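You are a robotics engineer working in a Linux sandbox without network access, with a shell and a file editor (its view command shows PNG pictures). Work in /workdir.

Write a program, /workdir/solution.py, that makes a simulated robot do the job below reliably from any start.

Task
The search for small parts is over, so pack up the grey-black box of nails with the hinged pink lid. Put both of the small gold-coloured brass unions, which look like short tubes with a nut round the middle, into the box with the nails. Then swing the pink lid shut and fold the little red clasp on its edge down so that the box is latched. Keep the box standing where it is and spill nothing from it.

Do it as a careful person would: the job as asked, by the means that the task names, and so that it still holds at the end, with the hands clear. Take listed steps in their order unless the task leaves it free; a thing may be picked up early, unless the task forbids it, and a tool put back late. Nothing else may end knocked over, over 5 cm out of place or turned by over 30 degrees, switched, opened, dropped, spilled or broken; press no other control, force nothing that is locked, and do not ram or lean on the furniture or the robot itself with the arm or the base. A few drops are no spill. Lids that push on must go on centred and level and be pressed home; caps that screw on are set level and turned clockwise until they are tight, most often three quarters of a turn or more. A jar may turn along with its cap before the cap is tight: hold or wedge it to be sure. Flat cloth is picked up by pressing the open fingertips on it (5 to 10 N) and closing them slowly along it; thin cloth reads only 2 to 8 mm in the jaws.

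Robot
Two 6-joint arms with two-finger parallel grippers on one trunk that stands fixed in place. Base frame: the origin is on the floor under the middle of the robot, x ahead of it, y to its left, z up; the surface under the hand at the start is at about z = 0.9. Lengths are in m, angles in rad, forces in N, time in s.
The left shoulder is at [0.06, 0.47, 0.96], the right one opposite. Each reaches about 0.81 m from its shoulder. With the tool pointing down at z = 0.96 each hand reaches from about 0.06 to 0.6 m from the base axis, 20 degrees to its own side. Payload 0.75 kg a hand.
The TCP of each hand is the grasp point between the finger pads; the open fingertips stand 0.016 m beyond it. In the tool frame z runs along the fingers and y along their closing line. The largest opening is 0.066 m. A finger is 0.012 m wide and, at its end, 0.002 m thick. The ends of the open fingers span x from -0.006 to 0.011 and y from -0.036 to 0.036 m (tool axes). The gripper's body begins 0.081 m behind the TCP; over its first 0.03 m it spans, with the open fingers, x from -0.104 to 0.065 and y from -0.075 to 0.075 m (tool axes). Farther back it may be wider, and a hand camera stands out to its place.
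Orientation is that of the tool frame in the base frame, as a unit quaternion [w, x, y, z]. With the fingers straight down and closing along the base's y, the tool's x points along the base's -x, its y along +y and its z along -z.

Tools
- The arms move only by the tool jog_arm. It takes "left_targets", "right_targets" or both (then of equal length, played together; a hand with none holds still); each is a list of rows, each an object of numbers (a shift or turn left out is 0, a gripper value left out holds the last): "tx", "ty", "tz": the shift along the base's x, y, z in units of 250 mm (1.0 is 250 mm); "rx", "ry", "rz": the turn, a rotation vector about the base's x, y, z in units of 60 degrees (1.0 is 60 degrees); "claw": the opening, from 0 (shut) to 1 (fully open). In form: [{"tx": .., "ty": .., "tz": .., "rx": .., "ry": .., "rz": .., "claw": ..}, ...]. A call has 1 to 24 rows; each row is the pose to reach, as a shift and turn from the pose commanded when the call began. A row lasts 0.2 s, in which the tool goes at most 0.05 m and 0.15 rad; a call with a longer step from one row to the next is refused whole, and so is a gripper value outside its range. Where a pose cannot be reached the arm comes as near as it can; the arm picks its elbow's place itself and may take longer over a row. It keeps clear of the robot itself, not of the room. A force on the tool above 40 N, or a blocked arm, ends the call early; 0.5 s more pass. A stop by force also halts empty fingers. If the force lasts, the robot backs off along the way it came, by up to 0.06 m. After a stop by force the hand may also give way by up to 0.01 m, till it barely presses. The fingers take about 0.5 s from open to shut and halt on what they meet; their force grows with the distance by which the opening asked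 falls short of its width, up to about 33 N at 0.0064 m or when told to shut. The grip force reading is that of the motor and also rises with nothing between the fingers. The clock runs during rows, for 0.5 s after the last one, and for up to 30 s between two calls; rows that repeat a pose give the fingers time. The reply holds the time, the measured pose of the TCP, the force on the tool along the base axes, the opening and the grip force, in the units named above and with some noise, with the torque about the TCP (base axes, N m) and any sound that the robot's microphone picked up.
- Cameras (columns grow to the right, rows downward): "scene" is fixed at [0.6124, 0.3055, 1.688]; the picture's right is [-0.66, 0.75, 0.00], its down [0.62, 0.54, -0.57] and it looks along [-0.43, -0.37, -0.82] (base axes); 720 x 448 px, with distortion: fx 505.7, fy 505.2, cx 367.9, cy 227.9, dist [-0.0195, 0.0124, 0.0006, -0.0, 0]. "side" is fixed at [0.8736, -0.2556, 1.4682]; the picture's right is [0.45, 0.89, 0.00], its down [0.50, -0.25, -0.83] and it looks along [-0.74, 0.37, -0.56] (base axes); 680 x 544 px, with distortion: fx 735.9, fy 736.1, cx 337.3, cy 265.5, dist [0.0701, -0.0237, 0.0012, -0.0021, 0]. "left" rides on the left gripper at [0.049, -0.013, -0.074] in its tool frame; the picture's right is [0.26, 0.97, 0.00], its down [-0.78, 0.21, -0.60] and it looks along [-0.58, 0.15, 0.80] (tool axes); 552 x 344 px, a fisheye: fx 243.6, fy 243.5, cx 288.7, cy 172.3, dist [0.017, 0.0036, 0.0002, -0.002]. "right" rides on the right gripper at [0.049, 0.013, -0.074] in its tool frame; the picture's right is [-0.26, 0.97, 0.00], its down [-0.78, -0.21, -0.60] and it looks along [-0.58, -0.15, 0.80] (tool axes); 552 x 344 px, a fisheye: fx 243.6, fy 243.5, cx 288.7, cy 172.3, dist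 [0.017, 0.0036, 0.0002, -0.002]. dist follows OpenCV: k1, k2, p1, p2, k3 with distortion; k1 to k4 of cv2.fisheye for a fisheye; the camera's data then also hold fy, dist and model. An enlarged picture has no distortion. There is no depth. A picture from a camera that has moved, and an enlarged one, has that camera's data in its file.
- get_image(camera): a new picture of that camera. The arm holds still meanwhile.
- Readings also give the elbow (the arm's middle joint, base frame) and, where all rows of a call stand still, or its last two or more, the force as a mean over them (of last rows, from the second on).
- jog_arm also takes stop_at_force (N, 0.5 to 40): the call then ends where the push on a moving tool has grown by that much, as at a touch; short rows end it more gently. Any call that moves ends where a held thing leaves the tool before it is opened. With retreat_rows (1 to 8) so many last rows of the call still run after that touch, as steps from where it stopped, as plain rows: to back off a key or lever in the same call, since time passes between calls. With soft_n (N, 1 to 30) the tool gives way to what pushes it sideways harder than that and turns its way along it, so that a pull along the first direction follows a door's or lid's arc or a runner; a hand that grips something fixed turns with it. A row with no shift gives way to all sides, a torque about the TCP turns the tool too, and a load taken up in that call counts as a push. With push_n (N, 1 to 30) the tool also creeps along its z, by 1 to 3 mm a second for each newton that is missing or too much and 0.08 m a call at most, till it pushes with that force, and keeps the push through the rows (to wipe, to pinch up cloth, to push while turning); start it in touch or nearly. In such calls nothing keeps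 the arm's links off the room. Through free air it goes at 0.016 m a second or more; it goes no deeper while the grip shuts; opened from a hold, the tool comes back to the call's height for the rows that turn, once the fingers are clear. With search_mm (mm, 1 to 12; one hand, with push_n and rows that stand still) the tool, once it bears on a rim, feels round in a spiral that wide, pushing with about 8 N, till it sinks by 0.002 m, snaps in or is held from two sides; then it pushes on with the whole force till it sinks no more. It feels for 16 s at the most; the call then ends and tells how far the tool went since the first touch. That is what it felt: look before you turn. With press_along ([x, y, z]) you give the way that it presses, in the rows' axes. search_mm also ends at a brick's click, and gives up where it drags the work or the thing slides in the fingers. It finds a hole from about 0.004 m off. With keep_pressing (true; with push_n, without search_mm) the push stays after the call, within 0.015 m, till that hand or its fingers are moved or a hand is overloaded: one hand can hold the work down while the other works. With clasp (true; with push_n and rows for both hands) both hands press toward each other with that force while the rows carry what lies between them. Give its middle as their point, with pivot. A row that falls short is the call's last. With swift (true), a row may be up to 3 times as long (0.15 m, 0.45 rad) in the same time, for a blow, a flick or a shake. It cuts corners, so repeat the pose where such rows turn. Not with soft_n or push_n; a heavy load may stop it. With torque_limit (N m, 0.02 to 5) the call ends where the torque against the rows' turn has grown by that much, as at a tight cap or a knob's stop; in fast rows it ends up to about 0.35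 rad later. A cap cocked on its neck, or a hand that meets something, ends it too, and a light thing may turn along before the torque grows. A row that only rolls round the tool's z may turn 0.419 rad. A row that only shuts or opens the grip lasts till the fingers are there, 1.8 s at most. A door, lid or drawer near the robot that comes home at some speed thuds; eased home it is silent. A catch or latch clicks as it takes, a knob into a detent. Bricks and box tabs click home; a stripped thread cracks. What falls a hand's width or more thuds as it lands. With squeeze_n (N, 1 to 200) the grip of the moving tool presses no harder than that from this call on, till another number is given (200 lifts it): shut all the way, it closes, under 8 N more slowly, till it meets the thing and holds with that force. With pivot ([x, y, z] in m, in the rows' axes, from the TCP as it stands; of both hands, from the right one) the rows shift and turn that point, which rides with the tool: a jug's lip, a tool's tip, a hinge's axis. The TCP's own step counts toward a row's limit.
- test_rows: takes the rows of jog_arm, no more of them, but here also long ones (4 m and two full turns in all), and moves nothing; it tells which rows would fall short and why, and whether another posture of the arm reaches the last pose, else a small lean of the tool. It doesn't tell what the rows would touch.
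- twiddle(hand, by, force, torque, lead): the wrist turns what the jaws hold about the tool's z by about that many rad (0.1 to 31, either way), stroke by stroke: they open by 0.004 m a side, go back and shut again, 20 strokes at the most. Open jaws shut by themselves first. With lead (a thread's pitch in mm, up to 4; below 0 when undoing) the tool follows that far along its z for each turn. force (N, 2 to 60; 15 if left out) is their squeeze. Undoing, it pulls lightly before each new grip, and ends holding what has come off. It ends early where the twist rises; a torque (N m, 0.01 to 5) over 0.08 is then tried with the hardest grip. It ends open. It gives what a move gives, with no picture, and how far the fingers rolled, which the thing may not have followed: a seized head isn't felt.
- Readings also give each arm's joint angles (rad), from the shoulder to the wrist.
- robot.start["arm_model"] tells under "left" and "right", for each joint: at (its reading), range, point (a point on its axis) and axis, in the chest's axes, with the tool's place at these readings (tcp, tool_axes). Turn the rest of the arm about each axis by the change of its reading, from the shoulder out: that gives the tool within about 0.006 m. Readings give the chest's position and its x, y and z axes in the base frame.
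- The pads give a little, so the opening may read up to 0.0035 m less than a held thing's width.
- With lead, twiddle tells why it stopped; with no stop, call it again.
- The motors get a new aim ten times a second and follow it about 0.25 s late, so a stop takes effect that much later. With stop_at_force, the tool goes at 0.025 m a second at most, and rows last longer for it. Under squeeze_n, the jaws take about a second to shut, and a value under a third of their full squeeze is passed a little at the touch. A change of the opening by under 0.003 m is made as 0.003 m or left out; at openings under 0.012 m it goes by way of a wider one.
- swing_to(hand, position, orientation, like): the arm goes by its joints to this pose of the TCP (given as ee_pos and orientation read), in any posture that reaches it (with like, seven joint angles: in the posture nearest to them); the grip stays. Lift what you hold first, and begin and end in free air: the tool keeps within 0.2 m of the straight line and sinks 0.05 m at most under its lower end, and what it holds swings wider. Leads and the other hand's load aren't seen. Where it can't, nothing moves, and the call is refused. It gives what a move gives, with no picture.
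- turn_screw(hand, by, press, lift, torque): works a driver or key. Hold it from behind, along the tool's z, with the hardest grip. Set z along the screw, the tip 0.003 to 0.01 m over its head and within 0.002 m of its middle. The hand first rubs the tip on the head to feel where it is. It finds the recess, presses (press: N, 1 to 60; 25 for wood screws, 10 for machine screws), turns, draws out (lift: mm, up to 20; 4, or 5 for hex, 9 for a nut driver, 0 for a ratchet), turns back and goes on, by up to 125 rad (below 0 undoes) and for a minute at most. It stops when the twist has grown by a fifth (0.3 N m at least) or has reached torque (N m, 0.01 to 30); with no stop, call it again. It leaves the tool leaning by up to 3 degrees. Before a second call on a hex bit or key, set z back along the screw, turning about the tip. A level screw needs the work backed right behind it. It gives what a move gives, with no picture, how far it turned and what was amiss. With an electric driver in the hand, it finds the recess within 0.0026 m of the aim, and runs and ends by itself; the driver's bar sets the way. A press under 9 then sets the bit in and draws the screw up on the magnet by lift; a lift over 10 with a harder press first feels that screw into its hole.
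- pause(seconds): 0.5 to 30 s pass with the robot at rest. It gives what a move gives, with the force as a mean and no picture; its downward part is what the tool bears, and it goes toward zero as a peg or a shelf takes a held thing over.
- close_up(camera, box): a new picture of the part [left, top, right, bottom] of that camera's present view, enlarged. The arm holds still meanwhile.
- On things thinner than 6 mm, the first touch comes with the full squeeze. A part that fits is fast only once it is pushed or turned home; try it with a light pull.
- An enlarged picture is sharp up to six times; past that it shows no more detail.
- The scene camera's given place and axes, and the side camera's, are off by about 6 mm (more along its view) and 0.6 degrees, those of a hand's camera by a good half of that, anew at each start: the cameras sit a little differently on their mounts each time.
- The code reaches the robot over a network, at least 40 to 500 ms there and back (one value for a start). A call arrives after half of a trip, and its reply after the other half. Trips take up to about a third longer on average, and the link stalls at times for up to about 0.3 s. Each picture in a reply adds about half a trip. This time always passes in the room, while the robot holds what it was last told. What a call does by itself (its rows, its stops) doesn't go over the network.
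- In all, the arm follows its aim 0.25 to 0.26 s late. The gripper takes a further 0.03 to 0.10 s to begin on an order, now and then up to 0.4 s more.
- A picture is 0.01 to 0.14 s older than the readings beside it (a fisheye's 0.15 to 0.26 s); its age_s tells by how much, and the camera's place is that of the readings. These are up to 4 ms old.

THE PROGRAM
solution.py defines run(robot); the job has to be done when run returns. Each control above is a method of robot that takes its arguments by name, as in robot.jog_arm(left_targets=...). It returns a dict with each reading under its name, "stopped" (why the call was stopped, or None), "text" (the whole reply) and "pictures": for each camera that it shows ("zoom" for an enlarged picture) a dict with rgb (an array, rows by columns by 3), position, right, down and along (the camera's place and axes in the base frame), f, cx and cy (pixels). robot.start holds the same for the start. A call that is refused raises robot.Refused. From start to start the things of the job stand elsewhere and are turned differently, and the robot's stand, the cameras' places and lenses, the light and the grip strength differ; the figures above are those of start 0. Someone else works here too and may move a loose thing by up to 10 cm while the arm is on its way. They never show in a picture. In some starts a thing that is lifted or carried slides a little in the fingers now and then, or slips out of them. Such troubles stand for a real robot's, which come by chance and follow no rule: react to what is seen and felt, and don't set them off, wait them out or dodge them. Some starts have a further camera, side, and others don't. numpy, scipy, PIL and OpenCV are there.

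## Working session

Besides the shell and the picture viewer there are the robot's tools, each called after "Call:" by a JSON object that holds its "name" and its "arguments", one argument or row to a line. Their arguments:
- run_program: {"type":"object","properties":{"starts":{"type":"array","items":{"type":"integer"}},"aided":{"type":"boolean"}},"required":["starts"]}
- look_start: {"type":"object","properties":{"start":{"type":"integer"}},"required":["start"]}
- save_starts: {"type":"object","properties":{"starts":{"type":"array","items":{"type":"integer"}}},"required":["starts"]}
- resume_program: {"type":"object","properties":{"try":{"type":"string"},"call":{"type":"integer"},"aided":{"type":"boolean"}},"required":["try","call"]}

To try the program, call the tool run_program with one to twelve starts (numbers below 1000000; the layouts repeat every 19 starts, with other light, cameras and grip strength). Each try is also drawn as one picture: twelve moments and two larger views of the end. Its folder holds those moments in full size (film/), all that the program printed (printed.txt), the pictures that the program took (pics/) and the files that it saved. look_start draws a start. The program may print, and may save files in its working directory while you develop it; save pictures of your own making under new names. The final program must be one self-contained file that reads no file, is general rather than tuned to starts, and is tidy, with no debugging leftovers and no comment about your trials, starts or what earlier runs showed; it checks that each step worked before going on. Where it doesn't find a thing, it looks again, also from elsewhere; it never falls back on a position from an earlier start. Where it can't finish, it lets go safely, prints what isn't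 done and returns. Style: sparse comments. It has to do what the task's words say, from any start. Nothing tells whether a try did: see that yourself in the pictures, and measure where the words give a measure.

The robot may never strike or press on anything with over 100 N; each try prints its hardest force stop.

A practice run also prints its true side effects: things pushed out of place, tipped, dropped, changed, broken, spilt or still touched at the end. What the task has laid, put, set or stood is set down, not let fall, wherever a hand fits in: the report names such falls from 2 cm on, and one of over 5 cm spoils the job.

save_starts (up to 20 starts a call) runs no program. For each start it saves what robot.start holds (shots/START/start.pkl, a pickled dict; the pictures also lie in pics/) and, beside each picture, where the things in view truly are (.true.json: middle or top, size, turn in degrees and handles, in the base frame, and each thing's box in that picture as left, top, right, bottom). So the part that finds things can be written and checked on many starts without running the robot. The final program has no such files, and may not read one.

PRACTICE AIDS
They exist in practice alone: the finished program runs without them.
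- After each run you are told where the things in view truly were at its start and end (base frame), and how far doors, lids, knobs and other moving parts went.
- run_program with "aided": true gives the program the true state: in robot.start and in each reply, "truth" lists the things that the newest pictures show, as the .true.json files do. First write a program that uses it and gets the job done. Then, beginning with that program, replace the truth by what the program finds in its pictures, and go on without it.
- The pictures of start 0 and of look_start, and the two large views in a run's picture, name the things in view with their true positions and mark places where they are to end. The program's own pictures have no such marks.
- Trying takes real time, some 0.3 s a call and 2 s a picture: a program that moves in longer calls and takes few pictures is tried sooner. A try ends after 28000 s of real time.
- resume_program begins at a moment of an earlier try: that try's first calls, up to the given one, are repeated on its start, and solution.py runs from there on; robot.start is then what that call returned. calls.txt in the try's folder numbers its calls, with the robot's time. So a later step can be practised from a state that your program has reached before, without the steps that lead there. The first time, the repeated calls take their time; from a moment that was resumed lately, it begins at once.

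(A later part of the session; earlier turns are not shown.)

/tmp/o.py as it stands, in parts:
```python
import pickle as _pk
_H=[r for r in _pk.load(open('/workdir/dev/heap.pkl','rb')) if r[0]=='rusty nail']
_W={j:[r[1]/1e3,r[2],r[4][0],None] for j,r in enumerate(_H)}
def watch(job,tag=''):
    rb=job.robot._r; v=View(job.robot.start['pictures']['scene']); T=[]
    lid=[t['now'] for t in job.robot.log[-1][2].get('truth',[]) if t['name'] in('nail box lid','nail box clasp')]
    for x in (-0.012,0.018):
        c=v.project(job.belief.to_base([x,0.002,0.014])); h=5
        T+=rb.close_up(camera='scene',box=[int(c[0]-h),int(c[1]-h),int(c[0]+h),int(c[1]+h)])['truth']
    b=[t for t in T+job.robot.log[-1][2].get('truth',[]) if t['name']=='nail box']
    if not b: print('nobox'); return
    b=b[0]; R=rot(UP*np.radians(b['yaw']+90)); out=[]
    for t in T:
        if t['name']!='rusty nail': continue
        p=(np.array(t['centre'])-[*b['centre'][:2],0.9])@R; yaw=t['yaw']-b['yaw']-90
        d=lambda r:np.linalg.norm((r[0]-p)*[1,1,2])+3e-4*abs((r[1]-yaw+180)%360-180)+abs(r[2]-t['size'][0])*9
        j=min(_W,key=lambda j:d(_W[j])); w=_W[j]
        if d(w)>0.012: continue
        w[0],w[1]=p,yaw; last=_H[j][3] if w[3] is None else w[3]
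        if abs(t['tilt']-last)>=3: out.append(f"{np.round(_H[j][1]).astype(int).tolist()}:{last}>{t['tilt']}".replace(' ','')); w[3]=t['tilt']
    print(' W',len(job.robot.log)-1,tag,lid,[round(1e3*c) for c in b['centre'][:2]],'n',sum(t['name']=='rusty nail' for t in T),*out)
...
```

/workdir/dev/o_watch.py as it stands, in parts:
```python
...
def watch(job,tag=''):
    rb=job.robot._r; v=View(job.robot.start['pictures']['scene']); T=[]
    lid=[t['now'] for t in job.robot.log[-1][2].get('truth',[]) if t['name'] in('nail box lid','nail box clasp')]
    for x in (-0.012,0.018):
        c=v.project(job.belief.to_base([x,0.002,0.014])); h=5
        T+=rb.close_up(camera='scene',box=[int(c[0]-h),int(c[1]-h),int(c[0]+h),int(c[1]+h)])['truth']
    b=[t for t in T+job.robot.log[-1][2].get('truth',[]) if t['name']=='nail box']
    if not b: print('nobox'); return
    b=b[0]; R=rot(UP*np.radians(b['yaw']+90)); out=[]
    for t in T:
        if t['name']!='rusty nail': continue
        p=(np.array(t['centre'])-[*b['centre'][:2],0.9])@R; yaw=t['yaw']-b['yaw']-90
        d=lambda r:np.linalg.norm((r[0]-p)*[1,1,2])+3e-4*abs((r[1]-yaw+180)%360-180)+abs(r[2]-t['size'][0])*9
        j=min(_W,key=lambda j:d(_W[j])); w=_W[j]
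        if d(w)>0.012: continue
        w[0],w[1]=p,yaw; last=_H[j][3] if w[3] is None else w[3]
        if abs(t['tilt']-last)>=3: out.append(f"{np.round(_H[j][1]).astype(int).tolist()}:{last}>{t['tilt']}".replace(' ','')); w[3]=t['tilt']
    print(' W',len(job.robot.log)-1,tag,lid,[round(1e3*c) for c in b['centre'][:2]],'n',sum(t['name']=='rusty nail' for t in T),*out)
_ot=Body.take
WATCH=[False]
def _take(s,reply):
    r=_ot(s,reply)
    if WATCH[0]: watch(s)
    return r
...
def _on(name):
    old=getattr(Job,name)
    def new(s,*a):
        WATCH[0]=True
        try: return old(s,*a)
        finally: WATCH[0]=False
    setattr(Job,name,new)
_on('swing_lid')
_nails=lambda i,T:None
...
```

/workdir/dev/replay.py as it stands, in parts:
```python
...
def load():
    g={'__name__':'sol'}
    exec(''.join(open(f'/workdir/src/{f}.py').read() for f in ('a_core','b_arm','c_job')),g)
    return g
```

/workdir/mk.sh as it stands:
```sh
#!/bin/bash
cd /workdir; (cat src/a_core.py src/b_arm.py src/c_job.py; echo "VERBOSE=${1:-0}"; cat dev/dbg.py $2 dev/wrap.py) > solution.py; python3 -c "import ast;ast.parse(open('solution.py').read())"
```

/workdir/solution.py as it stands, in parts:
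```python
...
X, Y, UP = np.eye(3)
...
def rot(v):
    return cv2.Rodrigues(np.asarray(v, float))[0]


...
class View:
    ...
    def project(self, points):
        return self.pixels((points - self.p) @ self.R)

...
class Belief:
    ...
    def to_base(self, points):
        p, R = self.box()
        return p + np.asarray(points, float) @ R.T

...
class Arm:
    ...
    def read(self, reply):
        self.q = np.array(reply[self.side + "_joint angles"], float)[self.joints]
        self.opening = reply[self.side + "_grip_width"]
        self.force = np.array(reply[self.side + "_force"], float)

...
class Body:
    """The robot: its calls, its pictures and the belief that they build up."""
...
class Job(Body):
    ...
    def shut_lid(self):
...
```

Call:
{"name": "resume_program", "arguments": {
  "try": "064_start164",
  "call": 76,
  "aided": true
}}

```text
start 164: the program ran to its end; ended at 164 s after 33 calls; force stops 0; side effects: none; picture: runs/066_start164/film.png
truly, at the start (base frame, m): brass union middle [0.276, 0.006, 0.906], turned 150.0 degrees; nail box middle [0.358, -0.08, 0.917], turned -90.0 degrees; brass union middle [0.407, -0.321, 0.906], turned 112.0 degrees; nail box lid middle [0.454, -0.08, 0.935], turned to 166.0 degrees (shut 0.0, open 166.0); nail box clasp middle [0.507, -0.08, 0.953], turned to 60.0 degrees (shut 0.0, open 60.0); rusty nail middle [0.357, -0.145, 0.913], turned 116.0 degrees; rusty nail middle [0.343, -0.146, 0.91], turned -120.0 degrees; rusty nail middle [0.375, -0.145, 0.912], turned 96.0 degrees; rusty nail middle [0.364, -0.142, 0.913], turned -69.0 degrees; rusty nail middle [0.341, -0.144, 0.906], turned 91.0 degrees; rusty nail middle [0.332, -0.143, 0.906], turned -87.0 degrees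; rusty nail middle [0.383, -0.146, 0.913], turned -130.0 degrees; rusty nail middle [0.361, -0.141, 0.91], turned -104.0 degrees; rusty nail middle [0.355, -0.136, 0.909], turned 67.0 degrees; rusty nail middle [0.361, -0.142, 0.906], turned 95.0 degrees; rusty nail middle [0.351, -0.14, 0.906], turned -84.0 degrees
truly, at the end (base frame, m): brass union middle [0.343, -0.121, 0.915], turned 176.0 degrees; nail box middle [0.359, -0.083, 0.917], turned -91.0 degrees; brass union middle [0.333, -0.153, 0.915], turned 7.0 degrees; nail box lid middle [0.36, -0.083, 0.946], turned to -0.0 degrees (shut 0.0, open 166.0); nail box clasp middle [0.305, -0.082, 0.942], turned to 60.0 degrees (shut 0.0, open 60.0); rusty nail middle [0.345, -0.027, 0.917], turned -129.0 degrees; rusty nail middle [0.341, -0.018, 0.914], turned -66.0 degrees; rusty nail middle [0.361, -0.019, 0.916], turned 44.0 degrees; rusty nail middle [0.355, -0.023, 0.913], turned 118.0 degrees; rusty nail middle [0.34, -0.022, 0.909], turned -125.0 degrees; rusty nail middle [0.351, -0.023, 0.91], turned 65.0 degrees; rusty nail middle [0.33, -0.02, 0.906], turned -89.0 degrees; rusty nail middle [0.368, -0.026, 0.913], turned -78.0 degrees; rusty nail middle [0.377, -0.023, 0.915], turned -143.0 degrees; blue plastic disc middle [0.366, -0.065, 0.916], turned -83.0 degrees; rusty nail middle [0.36, -0.024, 0.909], turned -108.0 degrees
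truly, parts that move: nail box lid turns from 0 (shut) to 166 (open) degrees: 166 at the start, -0 to 166 on the way, -0 at the end; nail box clasp turns from 0 (shut) to 60 (open) degrees: 60 at the start, 60 to 60 on the way, 60 at the end
 W 80  [166.0, 60.0] [358, -80] n 22
 W 81  [166.0, 60.0] [358, -80] n 22
 W 82  [166.0, 60.0] [358, -80] n 22
 W 83  [166.0, 60.0] [358, -80] n 22
 W 84  [73.7, 60.0] [359, -82] n 22
 W 85  [17.1, 60.0] [359, -83] n 22
   >> 86 ['heard: thud']
 W 86  [-0.0, 60.0] [359, -83] n 22
 W 87  [-0.0, 60.0] [359, -83] n 22
 W 91 end [-0.0, 60.0] [359, -83] n 20
```

```bash
cd /workdir && python3 - <<'E'
s=open('dev/o_watch.py').read()
s=s.replace("    print(' W',","    if out: print(' W',").replace(",'n',sum(t['name']=='rusty nail' for t in T)","")
s=s.replace("    if WATCH[0]: watch(s)","    if WATCH[0]: watch(s,WATCH[0])").replace("WATCH[0]=True","WATCH[0]=name")
s=s.replace("_on('swing_lid')","""for _n in ('swing_lid','pinch_clasp'): _on(_n)
def _after(name):
    old=getattr(Job,name)
    def new(s,*a):
        r=old(s,*a); watch(s,'after '+name); return r
    setattr(Job,name,new)
for _n in ('survey','pick','carry','lower','let_go','count_inside','study_box','withdraw'): _after(_n)
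Job.let_go=_lg; _after('let_go')""")
s=s.replace("    rb=job.robot._r;","    if not job.belief.x[24]: return\n    rb=job.robot._r;")
open('dev/o_watch.py','w').write(s)
E
./mk.sh -1 dev/o_watch.py; python3 -c "exec(open('solution.py').read())" && echo fine
```

```text
fine
```

Call:
{"name": "run_program", "arguments": {
  "starts": [164,155,170,171,172,173],
  "aided": true
}}

```text
start 164: the program ran to its end; ended at 247 s after 238 calls; force stops 0; side effects: none; picture: runs/067_start164/film.png
truly, at the start (base frame, m): brass union middle [0.276, 0.006, 0.906], turned 150.0 degrees; nail box middle [0.358, -0.08, 0.917], turned -90.0 degrees; brass union middle [0.407, -0.321, 0.906], turned 112.0 degrees; nail box lid middle [0.454, -0.08, 0.935], turned to 166.0 degrees (shut 0.0, open 166.0); nail box clasp middle [0.507, -0.08, 0.953], turned to 60.0 degrees (shut 0.0, open 60.0); rusty nail middle [0.357, -0.145, 0.913], turned 116.0 degrees; rusty nail middle [0.343, -0.146, 0.91], turned -120.0 degrees; rusty nail middle [0.375, -0.145, 0.912], turned 96.0 degrees; rusty nail middle [0.364, -0.142, 0.913], turned -69.0 degrees; rusty nail middle [0.341, -0.144, 0.906], turned 91.0 degrees; rusty nail middle [0.332, -0.143, 0.906], turned -87.0 degrees; rusty nail middle [0.383, -0.146, 0.913], turned -130.0 degrees; rusty nail middle [0.361, -0.141, 0.91], turned -104.0 degrees; rusty nail middle [0.355, -0.136, 0.909], turned 67.0 degrees; rusty nail middle [0.361, -0.142, 0.906], turned 95.0 degrees; rusty nail middle [0.351, -0.14, 0.906], turned -84.0 degrees
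truly, at the end (base frame, m): brass union middle [0.342, -0.117, 0.914], turned 146.0 degrees; nail box middle [0.367, -0.081, 0.917], turned -92.0 degrees; brass union middle [0.34, -0.149, 0.916], turned 9.0 degrees; nail box lid middle [0.368, -0.081, 0.946], turned to -0.0 degrees (shut 0.0, open 166.0); nail box clasp middle [0.32, -0.08, 0.933], turned to -0.0 degrees (shut 0.0, open 60.0); rusty nail middle [0.362, -0.148, 0.912], turned 116.0 degrees; rusty nail middle [0.347, -0.146, 0.909], turned -126.0 degrees; rusty nail middle [0.348, -0.144, 0.906], turned 89.0 degrees; rusty nail middle [0.338, -0.143, 0.906], turned -89.0 degrees; rusty nail middle [0.38, -0.147, 0.912], turned 95.0 degrees; rusty nail middle [0.369, -0.143, 0.912], turned -69.0 degrees; vice jaw middle [0.234, -0.7, 0.97], slid to 0.0 (shut 0.0, open 0.08); rusty nail middle [0.361, -0.137, 0.909], turned 69.0 degrees; rusty nail middle [0.366, -0.142, 0.909], turned -108.0 degrees; rusty nail middle [0.391, -0.15, 0.912], turned -123.0 degrees; rusty nail middle [0.357, -0.141, 0.906], turned -86.0 degrees
truly, parts that move: nail box lid turns from 0 (shut) to 166 (open) degrees: 166 at the start, -0 to 166 on the way, -0 at the end; nail box clasp turns from 0 (shut) to 60 (open) degrees: 60 at the start, -0 to 60 on the way, -0 at the end; vice jaw slides from 0 (shut) to 80 (open) mm: 0 at the start, 0 to 0 on the way, 0 at the end; counting scale tare button slides from 0 (shut) to 2 (open) mm: -0 at the start, -0 to -0 on the way, -0 at the end
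 W 47 after lower [166.0, 60.0] [358, -80] [-3,-56,9]:66>69 [3,-61,10]:32>35
 W 49 after let_go [166.0, 60.0] [358, -80] [-15,-66,10]:46>39 [-3,-56,9]:69>96 [3,-61,10]:35>56 [16,-65,12]:5>1
 W 77 after let_go [166.0, 60.0] [358, -80] [-21,-49,10]:88>91 [-5,-3,12]:4>7
   >> 92 ['heard: thud']
 W 97 after study_box [-0.0, 60.0] [360, -84] [-1,6,16]:18>166
 W 101 after study_box [-0.0, 60.0] [360, -84] [-5,-3,12]:7>12 [-14,-5,9]:8>11 [21,-2,16]:12>17
   N 105 [21,-2,16] t12>14 dy-6
 W 105 pinch_clasp [-0.0, 19.0] [360, -84] [-1,6,16]:166>169 [7,6,15]:13>16 [-19,3,10]:12>15
 W 108 pinch_clasp [-0.0, 8.7] [363, -82] [-19,3,10]:15>18 [-1,6,16]:169>173 [7,6,15]:16>19 [21,-2,16]:17>14
   N 109 [-19,3,10] t12>19 dy5
 W 110 pinch_clasp [-0.0, 8.1] [363, -82] [-19,3,10]:18>24
   N 112 [-5,-3,12] t4>13 dy2
   N 113 [7,6,15] t13>24 dy1
 W 113 pinch_clasp [-0.0, 6.1] [364, -82] [7,6,15]:19>24
 W 118 pinch_clasp [-0.0, -0.0] [364, -81] [-1,6,16]:173>170
 W 120 pinch_clasp [-0.0, -0.0] [364, -81] [-1,6,16]:170>167
[127] clasp_angle 1
 W 128 after withdraw [-0.0, -0.0] [367, -81] [24,-66,13]:81>109
Both unions are in the box, and the box is shut and latched.

start 155: the program ran to its end; ended at 254 s after 210 calls; force stops 0; side effects: none; picture: runs/067_start155/film.png
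truly, at the start (base frame, m): brass union middle [0.476, 0.153, 0.906], turned 37.0 degrees; nail box middle [0.359, -0.03, 0.917], turned -90.0 degrees; brass union middle [0.324, -0.199, 0.906], turned -114.0 degrees; nail box lid middle [0.454, -0.03, 0.935], turned to 166.0 degrees (shut 0.0, open 166.0); nail box clasp middle [0.507, -0.03, 0.953], turned to 60.0 degrees (shut 0.0, open 60.0); rusty nail middle [0.357, -0.095, 0.913], turned 116.0 degrees; rusty nail middle [0.343, -0.096, 0.91], turned -120.0 degrees; rusty nail middle [0.341, -0.094, 0.906], turned 91.0 degrees; rusty nail middle [0.332, -0.093, 0.906], turned -87.0 degrees; rusty nail middle [0.364, -0.092, 0.913], turned -69.0 degrees; rusty nail middle [0.339, 0.034, 0.914], turned -65.0 degrees; rusty nail middle [0.375, -0.095, 0.912], turned 96.0 degrees; rusty nail middle [0.343, 0.025, 0.917], turned -128.0 degrees; rusty nail middle [0.355, -0.086, 0.909], turned 67.0 degrees; rusty nail middle [0.361, -0.091, 0.91], turned -104.0 degrees; rusty nail middle [0.337, -0.079, 0.91], turned -128.0 degrees
truly, at the end (base frame, m): brass union middle [0.338, -0.067, 0.913], turned -14.0 degrees; nail box middle [0.364, -0.031, 0.917], turned -91.0 degrees; brass union middle [0.336, -0.102, 0.914], turned -165.0 degrees; nail box lid middle [0.365, -0.031, 0.946], turned to -0.0 degrees (shut 0.0, open 166.0); nail box clasp middle [0.317, -0.03, 0.933], turned to -0.0 degrees (shut 0.0, open 60.0); vice jaw middle [0.234, -0.65, 0.97], slid to 0.0 (shut 0.0, open 0.08); vice screw bar middle [0.16, -0.65, 0.946], turned to 0.0 degrees (shut 0.0, open 200.0); rusty nail middle [0.36, -0.096, 0.912], turned 116.0 degrees; rusty nail middle [0.35, -0.098, 0.91], turned -114.0 degrees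; rusty nail middle [0.345, -0.094, 0.906], turned 90.0 degrees; rusty nail middle [0.339, -0.095, 0.906], turned -84.0 degrees; rusty nail middle [0.378, -0.097, 0.912], turned 96.0 degrees; rusty nail middle [0.368, -0.093, 0.912], turned -70.0 degrees; rusty nail middle [0.388, -0.099, 0.912], turned -125.0 degrees; rusty nail middle [0.365, -0.092, 0.909], turned -107.0 degrees; rusty nail middle [0.36, -0.087, 0.909], turned 69.0 degrees
truly, parts that move: nail box lid turns from 0 (shut) to 166 (open) degrees: 166 at the start, -0 to 166 on the way, -0 at the end; nail box clasp turns from 0 (shut) to 60 (open) degrees: 60 at the start, -0 to 60 on the way, -0 at the end; vice jaw slides from 0 (shut) to 80 (open) mm: 0 at the start, 0 to 0 on the way, 0 at the end; vice screw bar turns from 0 (shut) to 200 (open) degrees: 0 at the start, 0 to 0 on the way, 0 at the end
 W 41 after let_go [166.0, 60.0] [358, -30] [-3,-56,9]:66>93 [3,-61,10]:32>37
 W 73 after let_go [166.0, 60.0] [358, -30] [-21,-49,10]:88>92 [-3,-56,9]:93>90 [-5,-3,12]:4>7 [3,-61,10]:37>40
   >> 88 ['heard: thud']
 W 97 after study_box [-0.0, 60.0] [359, -34] [-17,-3,13]:6>3 [-19,3,10]:12>15
 W 103 pinch_clasp [-0.0, 22.8] [363, -32] [-5,-3,12]:7>3 [-1,6,16]:18>12
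 W 105 pinch_clasp [-0.0, 21.4] [363, -31] [-14,-5,9]:8>2 [-14,-5,9]:2>9 [-14,-5,9]:9>2
 W 106 pinch_clasp [-0.0, 6.6] [363, -31] [-14,-5,9]:2>9 [-14,-5,9]:9>2 [-14,-5,9]:2>9 [-14,-5,9]:9>2
 W 107 pinch_clasp [-0.0, 6.6] [363, -31] [-14,-5,9]:2>9 [-1,6,16]:12>15 [-14,-5,9]:9>2 [7,6,15]:13>21 [-14,-5,9]:2>9 [-14,-5,9]:9>2
   N 108 [7,6,15] t13>22 dy1
   >> 108 ['heard: click']
 W 108 pinch_clasp [-0.0, -0.0] [363, -31] [-14,-5,9]:2>9 [-14,-5,9]:9>2 [-14,-5,9]:2>9 [-14,-5,9]:9>2
 W 109 pinch_clasp [-0.0, -0.0] [363, -31] [-14,-5,9]:2>9 [-14,-5,9]:9>2 [-14,-5,9]:2>9 [-14,-5,9]:9>2
 W 110 pinch_clasp [-0.0, -0.0] [364, -31] [-14,-5,9]:2>9 [-14,-5,9]:9>2 [-14,-5,9]:2>9 [-14,-5,9]:9>2
 W 111 pinch_clasp [-0.0, -0.0] [364, -31] [-14,-5,9]:2>9 [-14,-5,9]:9>2 [-14,-5,9]:2>9 [-14,-5,9]:9>2
 W 112 pinch_clasp [-0.0, -0.0] [364, -31] [-14,-5,9]:2>9 [-14,-5,9]:9>2 [-14,-5,9]:2>9 [-14,-5,9]:9>2
 W 115 after study_box [-0.0, -0.0] [364, -31] [-14,-5,9]:2>9
[115] clasp_angle 0
 W 116 after withdraw [-0.0, -0.0] [364, -31] [-15,-66,10]:46>43 [16,-65,12]:5>2 [24,-66,13]:81>108 [3,-61,10]:40>46
Both unions are in the box, and the box is shut and latched.

start 170: the program ran to its end; ended at 266 s after 225 calls; force stops 0; side effects: none; picture: runs/067_start170/film.png
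truly, at the start (base frame, m): brass union middle [0.543, 0.136, 0.906], turned 24.0 degrees; nail box middle [0.408, -0.08, 0.917], turned -90.0 degrees; brass union middle [0.441, -0.314, 0.906], turned -34.0 degrees; nail box lid middle [0.504, -0.08, 0.935], turned to 166.0 degrees (shut 0.0, open 166.0); nail box clasp middle [0.557, -0.08, 0.953], turned to 60.0 degrees (shut 0.0, open 60.0); rusty nail middle [0.382, -0.143, 0.906], turned -87.0 degrees; rusty nail middle [0.393, -0.146, 0.91], turned -120.0 degrees; rusty nail middle [0.387, -0.129, 0.91], turned -128.0 degrees; rusty nail middle [0.391, -0.144, 0.906], turned 91.0 degrees; rusty nail middle [0.407, -0.145, 0.913], turned 116.0 degrees; rusty nail middle [0.405, -0.136, 0.909], turned 67.0 degrees; rusty nail middle [0.397, -0.136, 0.906], turned -82.0 degrees; rusty nail middle [0.414, -0.142, 0.913], turned -69.0 degrees; rusty nail middle [0.401, -0.141, 0.906], turned -84.0 degrees; rusty nail middle [0.411, -0.141, 0.91], turned -104.0 degrees; rusty nail middle [0.389, -0.016, 0.914], turned -65.0 degrees
truly, at the end (base frame, m): brass union middle [0.388, -0.114, 0.914], turned -29.0 degrees; nail box middle [0.415, -0.081, 0.917], turned -92.0 degrees; brass union middle [0.393, -0.153, 0.917], turned -1.0 degrees; nail box lid middle [0.416, -0.081, 0.946], turned to -0.0 degrees (shut 0.0, open 166.0); nail box clasp middle [0.368, -0.08, 0.933], turned to -0.0 degrees (shut 0.0, open 60.0); vice jaw middle [0.284, -0.7, 0.97], slid to 0.0 (shut 0.0, open 0.08); rusty nail middle [0.397, -0.146, 0.91], turned -120.0 degrees; rusty nail middle [0.395, -0.144, 0.906], turned 90.0 degrees; rusty nail middle [0.386, -0.143, 0.906], turned -88.0 degrees; rusty nail middle [0.411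, -0.146, 0.912], turned 114.0 degrees; rusty nail middle [0.429, -0.147, 0.912], turned 95.0 degrees; rusty nail middle [0.418, -0.143, 0.912], turned -69.0 degrees; vice screw bar middle [0.21, -0.7, 0.946], turned to 0.0 degrees (shut 0.0, open 200.0); rusty nail middle [0.406, -0.141, 0.906], turned -86.0 degrees; rusty nail middle [0.41, -0.137, 0.909], turned 68.0 degrees; rusty nail middle [0.415, -0.142, 0.909], turned -106.0 degrees
truly, parts that move: nail box lid turns from 0 (shut) to 166 (open) degrees: 166 at the start, -0 to 166 on the way, -0 at the end; nail box clasp turns from 0 (shut) to 60 (open) degrees: 60 at the start, -0 to 60 on the way, -0 at the end; vice jaw slides from 0 (shut) to 80 (open) mm: 0 at the start, 0 to 0 on the way, 0 at the end; vice screw bar turns from 0 (shut) to 200 (open) degrees: 0 at the start, 0 to 0 on the way, 0 at the end
 W 42 after let_go [166.0, 60.0] [408, -80] [-1,-65,13]:4>8 [-15,-66,10]:46>41 [-3,-56,9]:66>90 [3,-61,10]:32>40
 W 74 after lower [166.0, 60.0] [408, -80] [-21,-49,10]:88>95
 W 76 after let_go [166.0, 60.0] [408, -80] [-21,-49,10]:95>88 [-3,-56,9]:90>94 [-19,3,10]:12>16 [-1,-65,13]:8>2
   >> 91 ['heard: thud']
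   LOOK FAILED l False [(68, 68, 0.1), (96, 126, 1.4)] box [407.4 -81.7 900.1] 0.1
 W 103 after study_box [-0.0, 60.0] [411, -83] [-15,-66,10]:41>37 [-3,-56,9]:94>97 [-17,-3,13]:6>3 [3,-61,10]:40>45
 W 109 pinch_clasp [-0.0, 10.1] [414, -81] [-19,3,10]:16>19 [-1,6,16]:18>14
   N 111 [-19,3,10] t12>22 dy5 [-5,-3,12] t4>2 dy5 [-9,-2,9] t3>2 dy5
 W 111 pinch_clasp [-0.0, 8.2] [414, -81] [-19,3,10]:19>22 [-14,-5,9]:8>2 [7,6,15]:13>19 [-14,-5,9]:2>9 [-14,-5,9]:9>2
 W 112 pinch_clasp [-0.0, 8.1] [414, -81] [-14,-5,9]:2>9 [-14,-5,9]:9>2 [-14,-5,9]:2>9 [-14,-5,9]:9>2
 W 113 pinch_clasp [-0.0, 7.3] [414, -81] [-14,-5,9]:2>9 [-14,-5,9]:9>2 [-14,-5,9]:2>9 [-14,-5,9]:9>2
 W 114 pinch_clasp [-0.0, 7.2] [414, -81] [-14,-5,9]:2>9 [-14,-5,9]:9>2 [-14,-5,9]:2>9 [-14,-5,9]:9>2
 W 115 pinch_clasp [-0.0, 6.8] [414, -81] [-14,-5,9]:2>9 [-14,-5,9]:9>2 [-14,-5,9]:2>9 [-14,-5,9]:9>2
 W 116 pinch_clasp [-0.0, 6.7] [414, -81] [-14,-5,9]:2>9 [-14,-5,9]:9>2 [-14,-5,9]:2>9 [-14,-5,9]:9>2
   >> 117 ['heard: click']
 W 117 pinch_clasp [-0.0, -0.0] [414, -81] [-14,-5,9]:2>9 [-14,-5,9]:9>2 [-14,-5,9]:2>9 [-14,-5,9]:9>2
 W 118 pinch_clasp [-0.0, -0.0] [414, -81] [-14,-5,9]:2>9 [-14,-5,9]:9>2 [-14,-5,9]:2>9 [-14,-5,9]:9>2
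 W 119 pinch_clasp [-0.0, -0.0] [415, -81] [-14,-5,9]:2>10 [-14,-5,9]:10>2 [-14,-5,9]:2>10 [-14,-5,9]:10>2
 W 120 pinch_clasp [-0.0, -0.0] [415, -81] [-14,-5,9]:2>10 [-14,-5,9]:10>2 [-14,-5,9]:2>10 [-14,-5,9]:10>2
 W 121 pinch_clasp [-0.0, -0.0] [415, -81] [-14,-5,9]:2>10 [-14,-5,9]:10>2 [-14,-5,9]:2>10 [-14,-5,9]:10>2
 W 124 after study_box [-0.0, -0.0] [415, -81] [3,-61,10]:45>51
[124] clasp_angle 5
 W 125 after withdraw [-0.0, -0.0] [415, -81] [16,-65,12]:5>2
Both unions are in the box, and the box is shut and latched.

start 171: the program ran to its end; ended at 292 s after 232 calls; force stops 0; side effects: none; picture: runs/067_start171/film.png
truly, at the start (base frame, m): brass union middle [0.422, 0.201, 0.906], turned 118.0 degrees; nail box middle [0.359, -0.03, 0.917], turned -90.0 degrees; brass union middle [0.323, -0.183, 0.906], turned 97.0 degrees; nail box lid middle [0.454, -0.03, 0.935], turned to 166.0 degrees (shut 0.0, open 166.0); nail box clasp middle [0.507, -0.03, 0.953], turned to 60.0 degrees (shut 0.0, open 60.0); rusty nail middle [0.343, 0.025, 0.917], turned -128.0 degrees; rusty nail middle [0.339, 0.034, 0.914], turned -65.0 degrees; rusty nail middle [0.359, 0.033, 0.916], turned 45.0 degrees; rusty nail middle [0.338, 0.03, 0.909], turned -124.0 degrees; rusty nail middle [0.328, 0.032, 0.906], turned -88.0 degrees; rusty nail middle [0.352, 0.03, 0.913], turned 120.0 degrees; rusty nail middle [0.349, 0.029, 0.91], turned 67.0 degrees; rusty nail middle [0.339, 0.03, 0.906], turned 93.0 degrees; rusty nail middle [0.366, 0.027, 0.913], turned -77.0 degrees; rusty nail middle [0.348, 0.027, 0.906], turned -85.0 degrees; rusty nail middle [0.358, 0.029, 0.909], turned -106.0 degrees
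truly, at the end (base frame, m): brass union middle [0.341, -0.066, 0.913], turned 176.0 degrees; nail box middle [0.363, -0.031, 0.917], turned -91.0 degrees; brass union middle [0.337, -0.102, 0.915], turned 7.0 degrees; nail box lid middle [0.364, -0.031, 0.946], turned to -0.0 degrees (shut 0.0, open 166.0); nail box clasp middle [0.317, -0.03, 0.933], turned to -0.0 degrees (shut 0.0, open 60.0); vice jaw middle [0.235, -0.65, 0.97], slid to 0.0 (shut 0.0, open 0.08); vice screw bar middle [0.16, -0.65, 0.946], turned to 0.0 degrees (shut 0.0, open 200.0); rusty nail middle [0.36, -0.097, 0.912], turned 116.0 degrees; rusty nail middle [0.347, -0.097, 0.909], turned -119.0 degrees; rusty nail middle [0.345, -0.094, 0.906], turned 91.0 degrees; rusty nail middle [0.337, -0.096, 0.906], turned -87.0 degrees; rusty nail middle [0.378, -0.097, 0.912], turned 96.0 degrees; rusty nail middle [0.367, -0.093, 0.912], turned -69.0 degrees; rusty nail middle [0.388, -0.098, 0.912], turned -125.0 degrees; rusty nail middle [0.363, -0.092, 0.909], turned -110.0 degrees; rusty nail middle [0.359, -0.087, 0.909], turned 68.0 degrees
truly, parts that move: nail box lid turns from 0 (shut) to 166 (open) degrees: 166 at the start, -0 to 166 on the way, -0 at the end; nail box clasp turns from 0 (shut) to 60 (open) degrees: 60 at the start, -0 to 60 on the way, -0 at the end; vice jaw slides from 0 (shut) to 80 (open) mm: 0 at the start, 0 to 0 on the way, 0 at the end; vice screw bar turns from 0 (shut) to 200 (open) degrees: 0 at the start, 0 to 0 on the way, 0 at the end
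 W 39 after lower [166.0, 60.0] [359, -30] [-3,-56,9]:66>51 [3,-61,10]:32>41
 W 41 after let_go [166.0, 60.0] [358, -30] [-15,-66,10]:46>36 [-21,-49,10]:88>96 [3,-61,10]:41>54 [16,-65,12]:5>2
   >> 95 ['heard: thud']
 W 104 after study_box [-0.0, 60.0] [360, -32] [-19,3,10]:12>18 [21,-2,16]:12>18 [-21,-49,10]:96>92
 W 108 pinch_clasp [-0.0, 23.3] [360, -32] [-17,-3,13]:6>3
 W 109 pinch_clasp [-0.0, 21.7] [362, -31] [-1,6,16]:18>14 [7,6,15]:13>16
 W 112 pinch_clasp [-0.0, 9.7] [363, -31] [-19,3,10]:18>21
   N 113 [-19,3,10] t12>22 dy4
   N 119 [-5,-3,12] t4>2 dy5
   >> 119 ['heard: click']
 W 119 pinch_clasp [-0.0, -0.0] [363, -30] [-9,-2,9]:3>8 [7,6,15]:16>19
   N 120 [7,6,15] t13>22 dy4
 W 120 pinch_clasp [-0.0, -0.0] [363, -30] [7,6,15]:19>22 [-1,6,16]:14>11
 W 121 pinch_clasp [0.4, -0.0] [363, -31] [-5,-3,12]:4>1
[127] clasp_angle 2
 W 128 after withdraw [-0.0, -0.0] [363, -31] [-15,-66,10]:36>39 [24,-66,13]:81>107 [-3,-56,9]:51>47
Both unions are in the box, and the box is shut and latched.

start 172: the program ran to its end; ended at 349 s after 210 calls; force stops 0; side effects: none; picture: runs/067_start172/film.png
truly, at the start (base frame, m): brass union middle [0.385, 0.223, 0.906], turned -132.0 degrees; nail box middle [0.359, -0.03, 0.917], turned -90.0 degrees; brass union middle [0.351, -0.216, 0.906], turned 177.0 degrees; nail box lid middle [0.454, -0.03, 0.935], turned to 166.0 degrees (shut 0.0, open 166.0); nail box clasp middle [0.507, -0.03, 0.953], turned to 60.0 degrees (shut 0.0, open 60.0); rusty nail middle [0.339, 0.034, 0.914], turned -65.0 degrees; rusty nail middle [0.343, 0.025, 0.917], turned -128.0 degrees; rusty nail middle [0.328, 0.032, 0.906], turned -88.0 degrees; rusty nail middle [0.359, 0.033, 0.916], turned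 45.0 degrees; rusty nail middle [0.338, 0.03, 0.909], turned -124.0 degrees; rusty nail middle [0.357, -0.095, 0.913], turned 116.0 degrees; rusty nail middle [0.343, -0.096, 0.91], turned -120.0 degrees; rusty nail middle [0.352, 0.029, 0.913], turned 120.0 degrees; rusty nail middle [0.349, 0.029, 0.91], turned 67.0 degrees; rusty nail middle [0.341, -0.094, 0.906], turned 91.0 degrees; rusty nail middle [0.332, -0.093, 0.906], turned -87.0 degrees
truly, at the end (base frame, m): brass union middle [0.336, -0.064, 0.913], turned -174.0 degrees; nail box middle [0.363, -0.03, 0.917], turned -91.0 degrees; brass union middle [0.336, -0.1, 0.915], turned -171.0 degrees; nail box lid middle [0.364, -0.03, 0.946], turned to -0.0 degrees (shut 0.0, open 166.0); nail box clasp middle [0.316, -0.029, 0.933], turned to -0.0 degrees (shut 0.0, open 60.0); vice jaw middle [0.234, -0.65, 0.97], slid to 0.0 (shut 0.0, open 0.08); vice screw bar middle [0.16, -0.65, 0.946], turned to 0.0 degrees (shut 0.0, open 200.0); rusty nail middle [0.36, -0.095, 0.912], turned 116.0 degrees; rusty nail middle [0.347, -0.096, 0.91], turned -118.0 degrees; rusty nail middle [0.345, -0.093, 0.906], turned 91.0 degrees; rusty nail middle [0.337, -0.093, 0.906], turned -87.0 degrees; rusty nail middle [0.378, -0.095, 0.912], turned 96.0 degrees; rusty nail middle [0.367, -0.091, 0.912], turned -68.0 degrees; rusty nail middle [0.388, -0.097, 0.912], turned -123.0 degrees; rusty nail middle [0.364, -0.09, 0.909], turned -105.0 degrees; rusty nail middle [0.359, -0.086, 0.909], turned 71.0 degrees
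truly, parts that move: nail box lid turns from 0 (shut) to 166 (open) degrees: 166 at the start, -0 to 166 on the way, -0 at the end; nail box clasp turns from 0 (shut) to 60 (open) degrees: 60 at the start, -0 to 60 on the way, -0 at the end; vice jaw slides from 0 (shut) to 80 (open) mm: 0 at the start, 0 to 0 on the way, 0 at the end; vice screw bar turns from 0 (shut) to 200 (open) degrees: 0 at the start, 0 to 0 on the way, 0 at the end; counting scale tare button slides from 0 (shut) to 2 (open) mm: -0 at the start, -0 to -0 on the way, -0 at the end
 W 42 after lower [166.0, 60.0] [359, -30] [3,-61,10]:32>38 [3,-61,10]:38>42
 W 44 after let_go [166.0, 60.0] [358, -30] [-15,-66,10]:46>37 [-3,-56,9]:66>51 [3,-61,10]:42>55 [16,-65,12]:5>2
   slid [4.  0.1 0.3]
 W 77 after let_go [166.0, 60.0] [358, -30] [-17,-3,13]:6>3 [-21,-49,10]:88>92
   >> 92 ['heard: thud']
 W 101 after study_box [-0.0, 59.9] [359, -31] [-17,-3,13]:3>7 [-19,3,10]:12>16 [-1,6,16]:18>13
 W 102 pinch_clasp [-0.0, 59.9] [359, -31] [7,6,15]:13>18
   N 107 [-17,-3,13] t6>7 dy5 [-5,-3,12] t4>2 dy5
 W 107 pinch_clasp [-0.0, 23.3] [363, -30] [-14,-5,9]:8>2 [-14,-5,9]:2>10 [-14,-5,9]:10>2
   N 108 [-19,3,10] t12>16 dy5
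 W 108 pinch_clasp [-0.0, 8.2] [363, -30] [-14,-5,9]:2>10 [-14,-5,9]:10>2 [-14,-5,9]:2>10 [-14,-5,9]:10>2
 W 109 pinch_clasp [-0.0, 8.2] [363, -30] [-14,-5,9]:2>10 [-14,-5,9]:10>2 [-14,-5,9]:2>10 [-14,-5,9]:10>2
   >> 110 ['heard: click']
 W 110 pinch_clasp [-0.0, -0.0] [363, -30] [-14,-5,9]:2>10 [-14,-5,9]:10>2 [-14,-5,9]:2>10 [-14,-5,9]:10>2
 W 111 pinch_clasp [-0.0, -0.0] [363, -30] [-14,-5,9]:2>10 [-14,-5,9]:10>2 [-14,-5,9]:2>10 [-14,-5,9]:10>2
 W 112 pinch_clasp [0.0, -0.0] [363, -30] [-14,-5,9]:2>10 [-14,-5,9]:10>2 [-14,-5,9]:2>10 [-14,-5,9]:10>2
 W 113 pinch_clasp [-0.0, -0.0] [363, -30] [-14,-5,9]:2>10 [-14,-5,9]:10>2 [-14,-5,9]:2>10 [-14,-5,9]:10>2
 W 114 pinch_clasp [-0.0, -0.0] [363, -30] [-14,-5,9]:2>10 [-14,-5,9]:10>2 [-14,-5,9]:2>10 [-14,-5,9]:10>2
 W 117 after study_box [-0.0, -0.0] [363, -30] [-14,-5,9]:2>10
[117] clasp_angle -1
 W 118 after withdraw [-0.0, -0.0] [363, -30] [24,-66,13]:81>108
Both unions are in the box, and the box is shut and latched.

start 173: the program ran to its end; ended at 361 s after 232 calls; force stops 0; side effects: none; picture: runs/067_start173/film.png
truly, at the start (base frame, m): brass union middle [0.33, 0.119, 0.906], turned -164.0 degrees; nail box middle [0.359, -0.03, 0.917], turned -90.0 degrees; brass union middle [0.463, -0.224, 0.906], turned -179.0 degrees; nail box lid middle [0.454, -0.03, 0.935], turned to 166.0 degrees (shut 0.0, open 166.0); nail box clasp middle [0.507, -0.03, 0.953], turned to 60.0 degrees (shut 0.0, open 60.0); rusty nail middle [0.343, 0.025, 0.917], turned -128.0 degrees; rusty nail middle [0.339, 0.034, 0.914], turned -65.0 degrees; rusty nail middle [0.359, 0.033, 0.916], turned 45.0 degrees; rusty nail middle [0.338, 0.03, 0.909], turned -124.0 degrees; rusty nail middle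 [0.328, 0.032, 0.906], turned -88.0 degrees; rusty nail middle [0.352, 0.03, 0.913], turned 120.0 degrees; rusty nail middle [0.349, 0.029, 0.91], turned 67.0 degrees; rusty nail middle [0.339, 0.03, 0.906], turned 93.0 degrees; rusty nail middle [0.366, 0.027, 0.913], turned -77.0 degrees; rusty nail middle [0.348, 0.027, 0.906], turned -85.0 degrees; rusty nail middle [0.358, 0.029, 0.909], turned -106.0 degrees
truly, at the end (base frame, m): brass union middle [0.341, -0.064, 0.914], turned 178.0 degrees; nail box middle [0.365, -0.03, 0.917], turned -92.0 degrees; brass union middle [0.34, -0.1, 0.916], turned -169.0 degrees; nail box lid middle [0.366, -0.03, 0.946], turned to -0.0 degrees (shut 0.0, open 166.0); nail box clasp middle [0.319, -0.029, 0.933], turned to -0.0 degrees (shut 0.0, open 60.0); vice jaw middle [0.235, -0.65, 0.97], slid to 0.0 (shut 0.0, open 0.08); vice screw bar middle [0.16, -0.65, 0.946], turned to 0.0 degrees (shut 0.0, open 200.0); rusty nail middle [0.362, -0.095, 0.912], turned 114.0 degrees; rusty nail middle [0.349, -0.096, 0.909], turned -119.0 degrees; rusty nail middle [0.347, -0.094, 0.906], turned 90.0 degrees; rusty nail middle [0.337, -0.093, 0.906], turned -88.0 degrees; rusty nail middle [0.379, -0.096, 0.912], turned 96.0 degrees; rusty nail middle [0.367, -0.092, 0.906], turned 93.0 degrees; rusty nail middle [0.369, -0.092, 0.912], turned -69.0 degrees; rusty nail middle [0.389, -0.098, 0.912], turned -127.0 degrees; rusty nail middle [0.365, -0.091, 0.909], turned -107.0 degrees
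truly, parts that move: nail box lid turns from 0 (shut) to 166 (open) degrees: 166 at the start, -0 to 166 on the way, -0 at the end; nail box clasp turns from 0 (shut) to 60 (open) degrees: 60 at the start, -0 to 60 on the way, -0 at the end; vice jaw slides from 0 (shut) to 80 (open) mm: 0 at the start, 0 to 0 on the way, 0 at the end; vice screw bar turns from 0 (shut) to 200 (open) degrees: 0 at the start, 0 to 0 on the way, 0 at the end; counting scale tare button slides from 0 (shut) to 2 (open) mm: -0 at the start, -0 to -0 on the way, -0 at the end
 W 41 after let_go [166.0, 60.0] [358, -30] [-21,-49,10]:88>83 [-1,-65,13]:4>7
 W 58 after pick [166.0, 60.0] [358, -30] [16,-65,12]:5>2
   slid [ 3.  -0.1  0. ]
 W 69 after lower [166.0, 60.0] [358, -30] [-1,-65,13]:7>4 [3,-61,10]:32>26 [-21,-49,10]:83>92
 W 71 after let_go [166.0, 60.0] [359, -30] [-15,-66,10]:46>37 [-3,-56,9]:66>88 [3,-61,10]:26>44
   >> 86 ['heard: thud']
 W 95 after study_box [-0.0, 59.9] [360, -33] [-19,3,10]:12>16 [-1,6,16]:18>55
 W 96 pinch_clasp [-0.0, 59.9] [360, -33] [7,6,15]:13>19
   N 101 [-9,-2,9] t3>2 dy5 [-5,-3,12] t4>4 dy5
 W 101 pinch_clasp [-0.0, 20.3] [363, -31] [-1,6,16]:55>51
   N 102 [-19,3,10] t12>15 dy5
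 W 102 pinch_clasp [-0.0, 9.0] [363, -32] [-1,6,16]:51>48
 W 106 pinch_clasp [-0.0, 6.7] [363, -31] [-17,-3,13]:6>3 [-14,-5,9]:8>2 [-14,-5,9]:2>10 [-14,-5,9]:10>2
 W 107 pinch_clasp [-0.0, 6.7] [363, -31] [-14,-5,9]:2>10 [-14,-5,9]:10>2 [-14,-5,9]:2>10 [-14,-5,9]:10>2
 W 108 pinch_clasp [-0.0, 6.4] [363, -31] [-14,-5,9]:2>10 [-14,-5,9]:10>2 [-14,-5,9]:2>10 [-14,-5,9]:10>2
 W 109 pinch_clasp [-0.0, 6.3] [364, -31] [-14,-5,9]:2>10 [-14,-5,9]:10>2 [-14,-5,9]:2>11 [-14,-5,9]:11>2
 W 110 pinch_clasp [-0.0, -0.0] [364, -31] [-14,-5,9]:2>11 [-14,-5,9]:11>2 [-14,-5,9]:2>11 [-14,-5,9]:11>2
 W 111 pinch_clasp [-0.0, -0.0] [364, -31] [-19,3,10]:16>19 [-14,-5,9]:2>11 [-14,-5,9]:11>2 [-14,-5,9]:2>12 [-14,-5,9]:12>2
 W 112 pinch_clasp [-0.0, -0.0] [364, -30] [-14,-5,9]:2>12 [-14,-5,9]:12>2
   N 113 [-19,3,10] t12>27 dy9
 W 113 pinch_clasp [-0.0, -0.0] [364, -30] [-19,3,10]:19>32 [-14,-5,9]:2>28 [-14,-5,9]:28>2 [-14,-5,9]:2>29 [-14,-5,9]:29>2
   N 114 [-19,3,10] t12>31 dy5
 W 114 pinch_clasp [-0.0, -0.0] [364, -30] [-14,-5,9]:2>29 [-14,-5,9]:29>2 [-14,-5,9]:2>29 [-14,-5,9]:29>2
 W 115 pinch_clasp [-0.0, -0.0] [364, -30] [-14,-5,9]:2>30 [-14,-5,9]:30>2 [-14,-5,9]:2>30 [-14,-5,9]:30>2
 W 116 pinch_clasp [0.4, -0.0] [365, -30] [-14,-5,9]:2>32 [-14,-5,9]:32>2 [-14,-5,9]:2>32 [-14,-5,9]:32>2
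 W 117 pinch_clasp [-0.0, -0.0] [365, -30] [-14,-5,9]:2>33 [-14,-5,9]:33>2 [-14,-5,9]:2>33 [-14,-5,9]:33>2
 W 118 pinch_clasp [-0.0, -0.0] [365, -30] [-14,-5,9]:2>33 [-14,-5,9]:33>2 [-14,-5,9]:2>33 [-14,-5,9]:33>2
 W 121 after study_box [-0.0, -0.0] [365, -30] [-14,-5,9]:2>33
[121] clasp_angle 1
 W 122 after withdraw [-0.0, -0.0] [365, -30] [24,-66,13]:81>107 [3,-61,10]:44>54
Both unions are in the box, and the box is shut and latched.
```

```bash
cd /workdir && cat > dev/o_watch2.py <<'E'
import pickle as _pk
from scipy.optimize import linear_sum_assignment as _lsa
_H=[r for r in _pk.load(open('/workdir/dev/heap.pkl','rb')) if r[0]=='rusty nail']
KEY=[j for j,r in enumerate(_H) if abs(r[1][1])<20 and r[1][2]>8]
_prev=[None]
def watch(job,tag=''):
    rb=job.robot._r; v=View(job.robot.start['pictures']['scene']); T={}
    for x,y in itertools.product((-0.028,-0.012,0.004,0.02,0.032),(-0.012,0.016)):
        c=v.project(job.belief.to_base([x,y,0.014])); h=4
        for t in rb.close_up(camera='scene',box=[int(c[0]-h),int(c[1]-h),int(c[0]+h),int(c[1]+h)])['truth']:
            T[(t['name'],)+(tuple(t['centre']) if 'rusty' in t['name'] else ())]=t
    for t in job.robot.log[-1][2].get('truth',[]): T.setdefault((t['name'],),t)
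    b=T[('nail box',)]; R=rot(UP*np.radians(b['yaw']+90)); N=[t for k,t in T.items() if len(k)>1]
    D=np.array([[np.linalg.norm(((np.array(t['centre'])-[*b['centre'][:2],0.9])@R-r[1]/1e3)*[1,1,2])+3e-4*abs((r[2]-t['yaw']+b['yaw']+90+180)%360-180)+abs(r[4][0]-t['size'][0])*9 for t in N] for r in _H])
    got={j:N[k]['tilt'] for j,k in zip(*_lsa(np.minimum(D,0.016))) if D[j,k]<0.015}
    if _prev[0] is None: print('key',*[str(np.round(_H[j][1]).astype(int).tolist()).replace(' ','')+str(_H[j][3]) for j in KEY])
    line=' '.join(str(got.get(j,'?')) for j in KEY)
    print(' W',tag,T.get(('nail box lid',),{}).get('now'),T.get(('nail box clasp',),{}).get('now'),':',line if line!=_prev[0] else '=',flush=True); _prev[0]=line
_ot=Body.take
WATCH=[False]
def _take(s,reply):
    r=_ot(s,reply)
    lid=[t['now'] for t in reply.get('truth',[]) if t['name']=='nail box lid']
    if WATCH[0] and lid and lid[0]<165: watch(s)
    return r
Body.take=_take
_sw=Job.swing_lid
def _swing(s,*a):
    WATCH[0]=True; _sw(s,*a); WATCH[0]=False
Job.swing_lid=_swing
_nails=lambda i,T:None
def stage(job):
    watch(job,'before'); job.shut_lid(); watch(job,'looked')
    job.robot.pause(seconds=30); watch(job,'+30s')
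E
cat > dev/st.sh <<'E'
#!/bin/bash
# st.sh RUN stage override
cd /workdir; f=$(ls /workdir/runs/$1/state_$2*|head -1); (cat $3; echo "STATE='$f'") > /tmp/o.py; ./mk.sh -1 /tmp/o.py; python3 -c "exec(open('solution.py').read())" && echo $f
E
chmod +x dev/st.sh; dev/st.sh 064_start155 shut dev/o_watch2.py
```

```text
/workdir/runs/064_start155/state_shut_lid_76.pkl
```

Call:
{"name": "resume_program", "arguments": {
  "try": "064_start155",
  "call": 76,
  "aided": true
}}

```text
start 155: the program ran to its end; ended at 223 s after 87 calls; force stops 0; side effects: none; picture: runs/068_start155/film.png
truly, at the start (base frame, m): brass union middle [0.476, 0.153, 0.906], turned 37.0 degrees; nail box middle [0.359, -0.03, 0.917], turned -90.0 degrees; brass union middle [0.324, -0.199, 0.906], turned -114.0 degrees; nail box lid middle [0.454, -0.03, 0.935], turned to 166.0 degrees (shut 0.0, open 166.0); nail box clasp middle [0.507, -0.03, 0.953], turned to 60.0 degrees (shut 0.0, open 60.0); rusty nail middle [0.357, -0.095, 0.913], turned 116.0 degrees; rusty nail middle [0.343, -0.096, 0.91], turned -120.0 degrees; rusty nail middle [0.341, -0.094, 0.906], turned 91.0 degrees; rusty nail middle [0.332, -0.093, 0.906], turned -87.0 degrees; rusty nail middle [0.364, -0.092, 0.913], turned -69.0 degrees; rusty nail middle [0.339, 0.034, 0.914], turned -65.0 degrees; rusty nail middle [0.375, -0.095, 0.912], turned 96.0 degrees; rusty nail middle [0.343, 0.025, 0.917], turned -128.0 degrees; rusty nail middle [0.355, -0.086, 0.909], turned 67.0 degrees; rusty nail middle [0.361, -0.091, 0.91], turned -104.0 degrees; rusty nail middle [0.337, -0.079, 0.91], turned -128.0 degrees
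truly, at the end (base frame, m): brass union middle [0.332, -0.068, 0.913], turned -8.0 degrees; nail box middle [0.359, -0.033, 0.917], turned -91.0 degrees; brass union middle [0.332, -0.103, 0.915], turned -165.0 degrees; nail box lid middle [0.36, -0.033, 0.946], turned to -0.0 degrees (shut 0.0, open 166.0); nail box clasp middle [0.304, -0.032, 0.942], turned to 59.9 degrees (shut 0.0, open 60.0); rusty nail middle [0.345, 0.023, 0.917], turned -129.0 degrees; rusty nail middle [0.341, 0.032, 0.914], turned -66.0 degrees; rusty nail middle [0.361, 0.031, 0.916], turned 44.0 degrees; rusty nail middle [0.34, 0.028, 0.909], turned -125.0 degrees; rusty nail middle [0.354, 0.027, 0.913], turned 118.0 degrees; rusty nail middle [0.33, 0.03, 0.906], turned -89.0 degrees; rusty nail middle [0.351, 0.027, 0.91], turned 65.0 degrees; rusty nail middle [0.34, 0.028, 0.906], turned 92.0 degrees; rusty nail middle [0.367, 0.025, 0.913], turned -78.0 degrees; rusty nail middle [0.349, 0.025, 0.906], turned -86.0 degrees; rusty nail middle [0.36, 0.026, 0.909], turned -108.0 degrees
truly, parts that move: nail box lid turns from 0 (shut) to 166 (open) degrees: 166 at the start, -0 to 166 on the way, -0 at the end; nail box clasp turns from 0 (shut) to 60 (open) degrees: 60 at the start, 59.9 to 60 on the way, 59.9 at the end; vice jaw slides from 0 (shut) to 80 (open) mm: 0 at the start, 0 to 0 on the way, 0 at the end; vice screw bar turns from 0 (shut) to 200 (open) degrees: 0 at the start, 0 to 0 on the way, 0 at the end
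key [-17,-3,13]6 [-19,3,10]12 [-14,-5,9]8 [-1,6,16]18 [-5,-3,12]4 [7,6,15]13 [-9,-2,9]3 [21,-2,16]12
 W before 166.0 60.0 : ? ? ? ? ? ? ? ?
 W  73.7 60.0 : =
 W  14.4 60.0 : =
   >> 87 ['heard: thud']
 W  -0.0 59.9 : =
 W  -0.0 59.9 : =
 W looked -0.0 59.9 : =
 W +30s -0.0 59.9 : =
```

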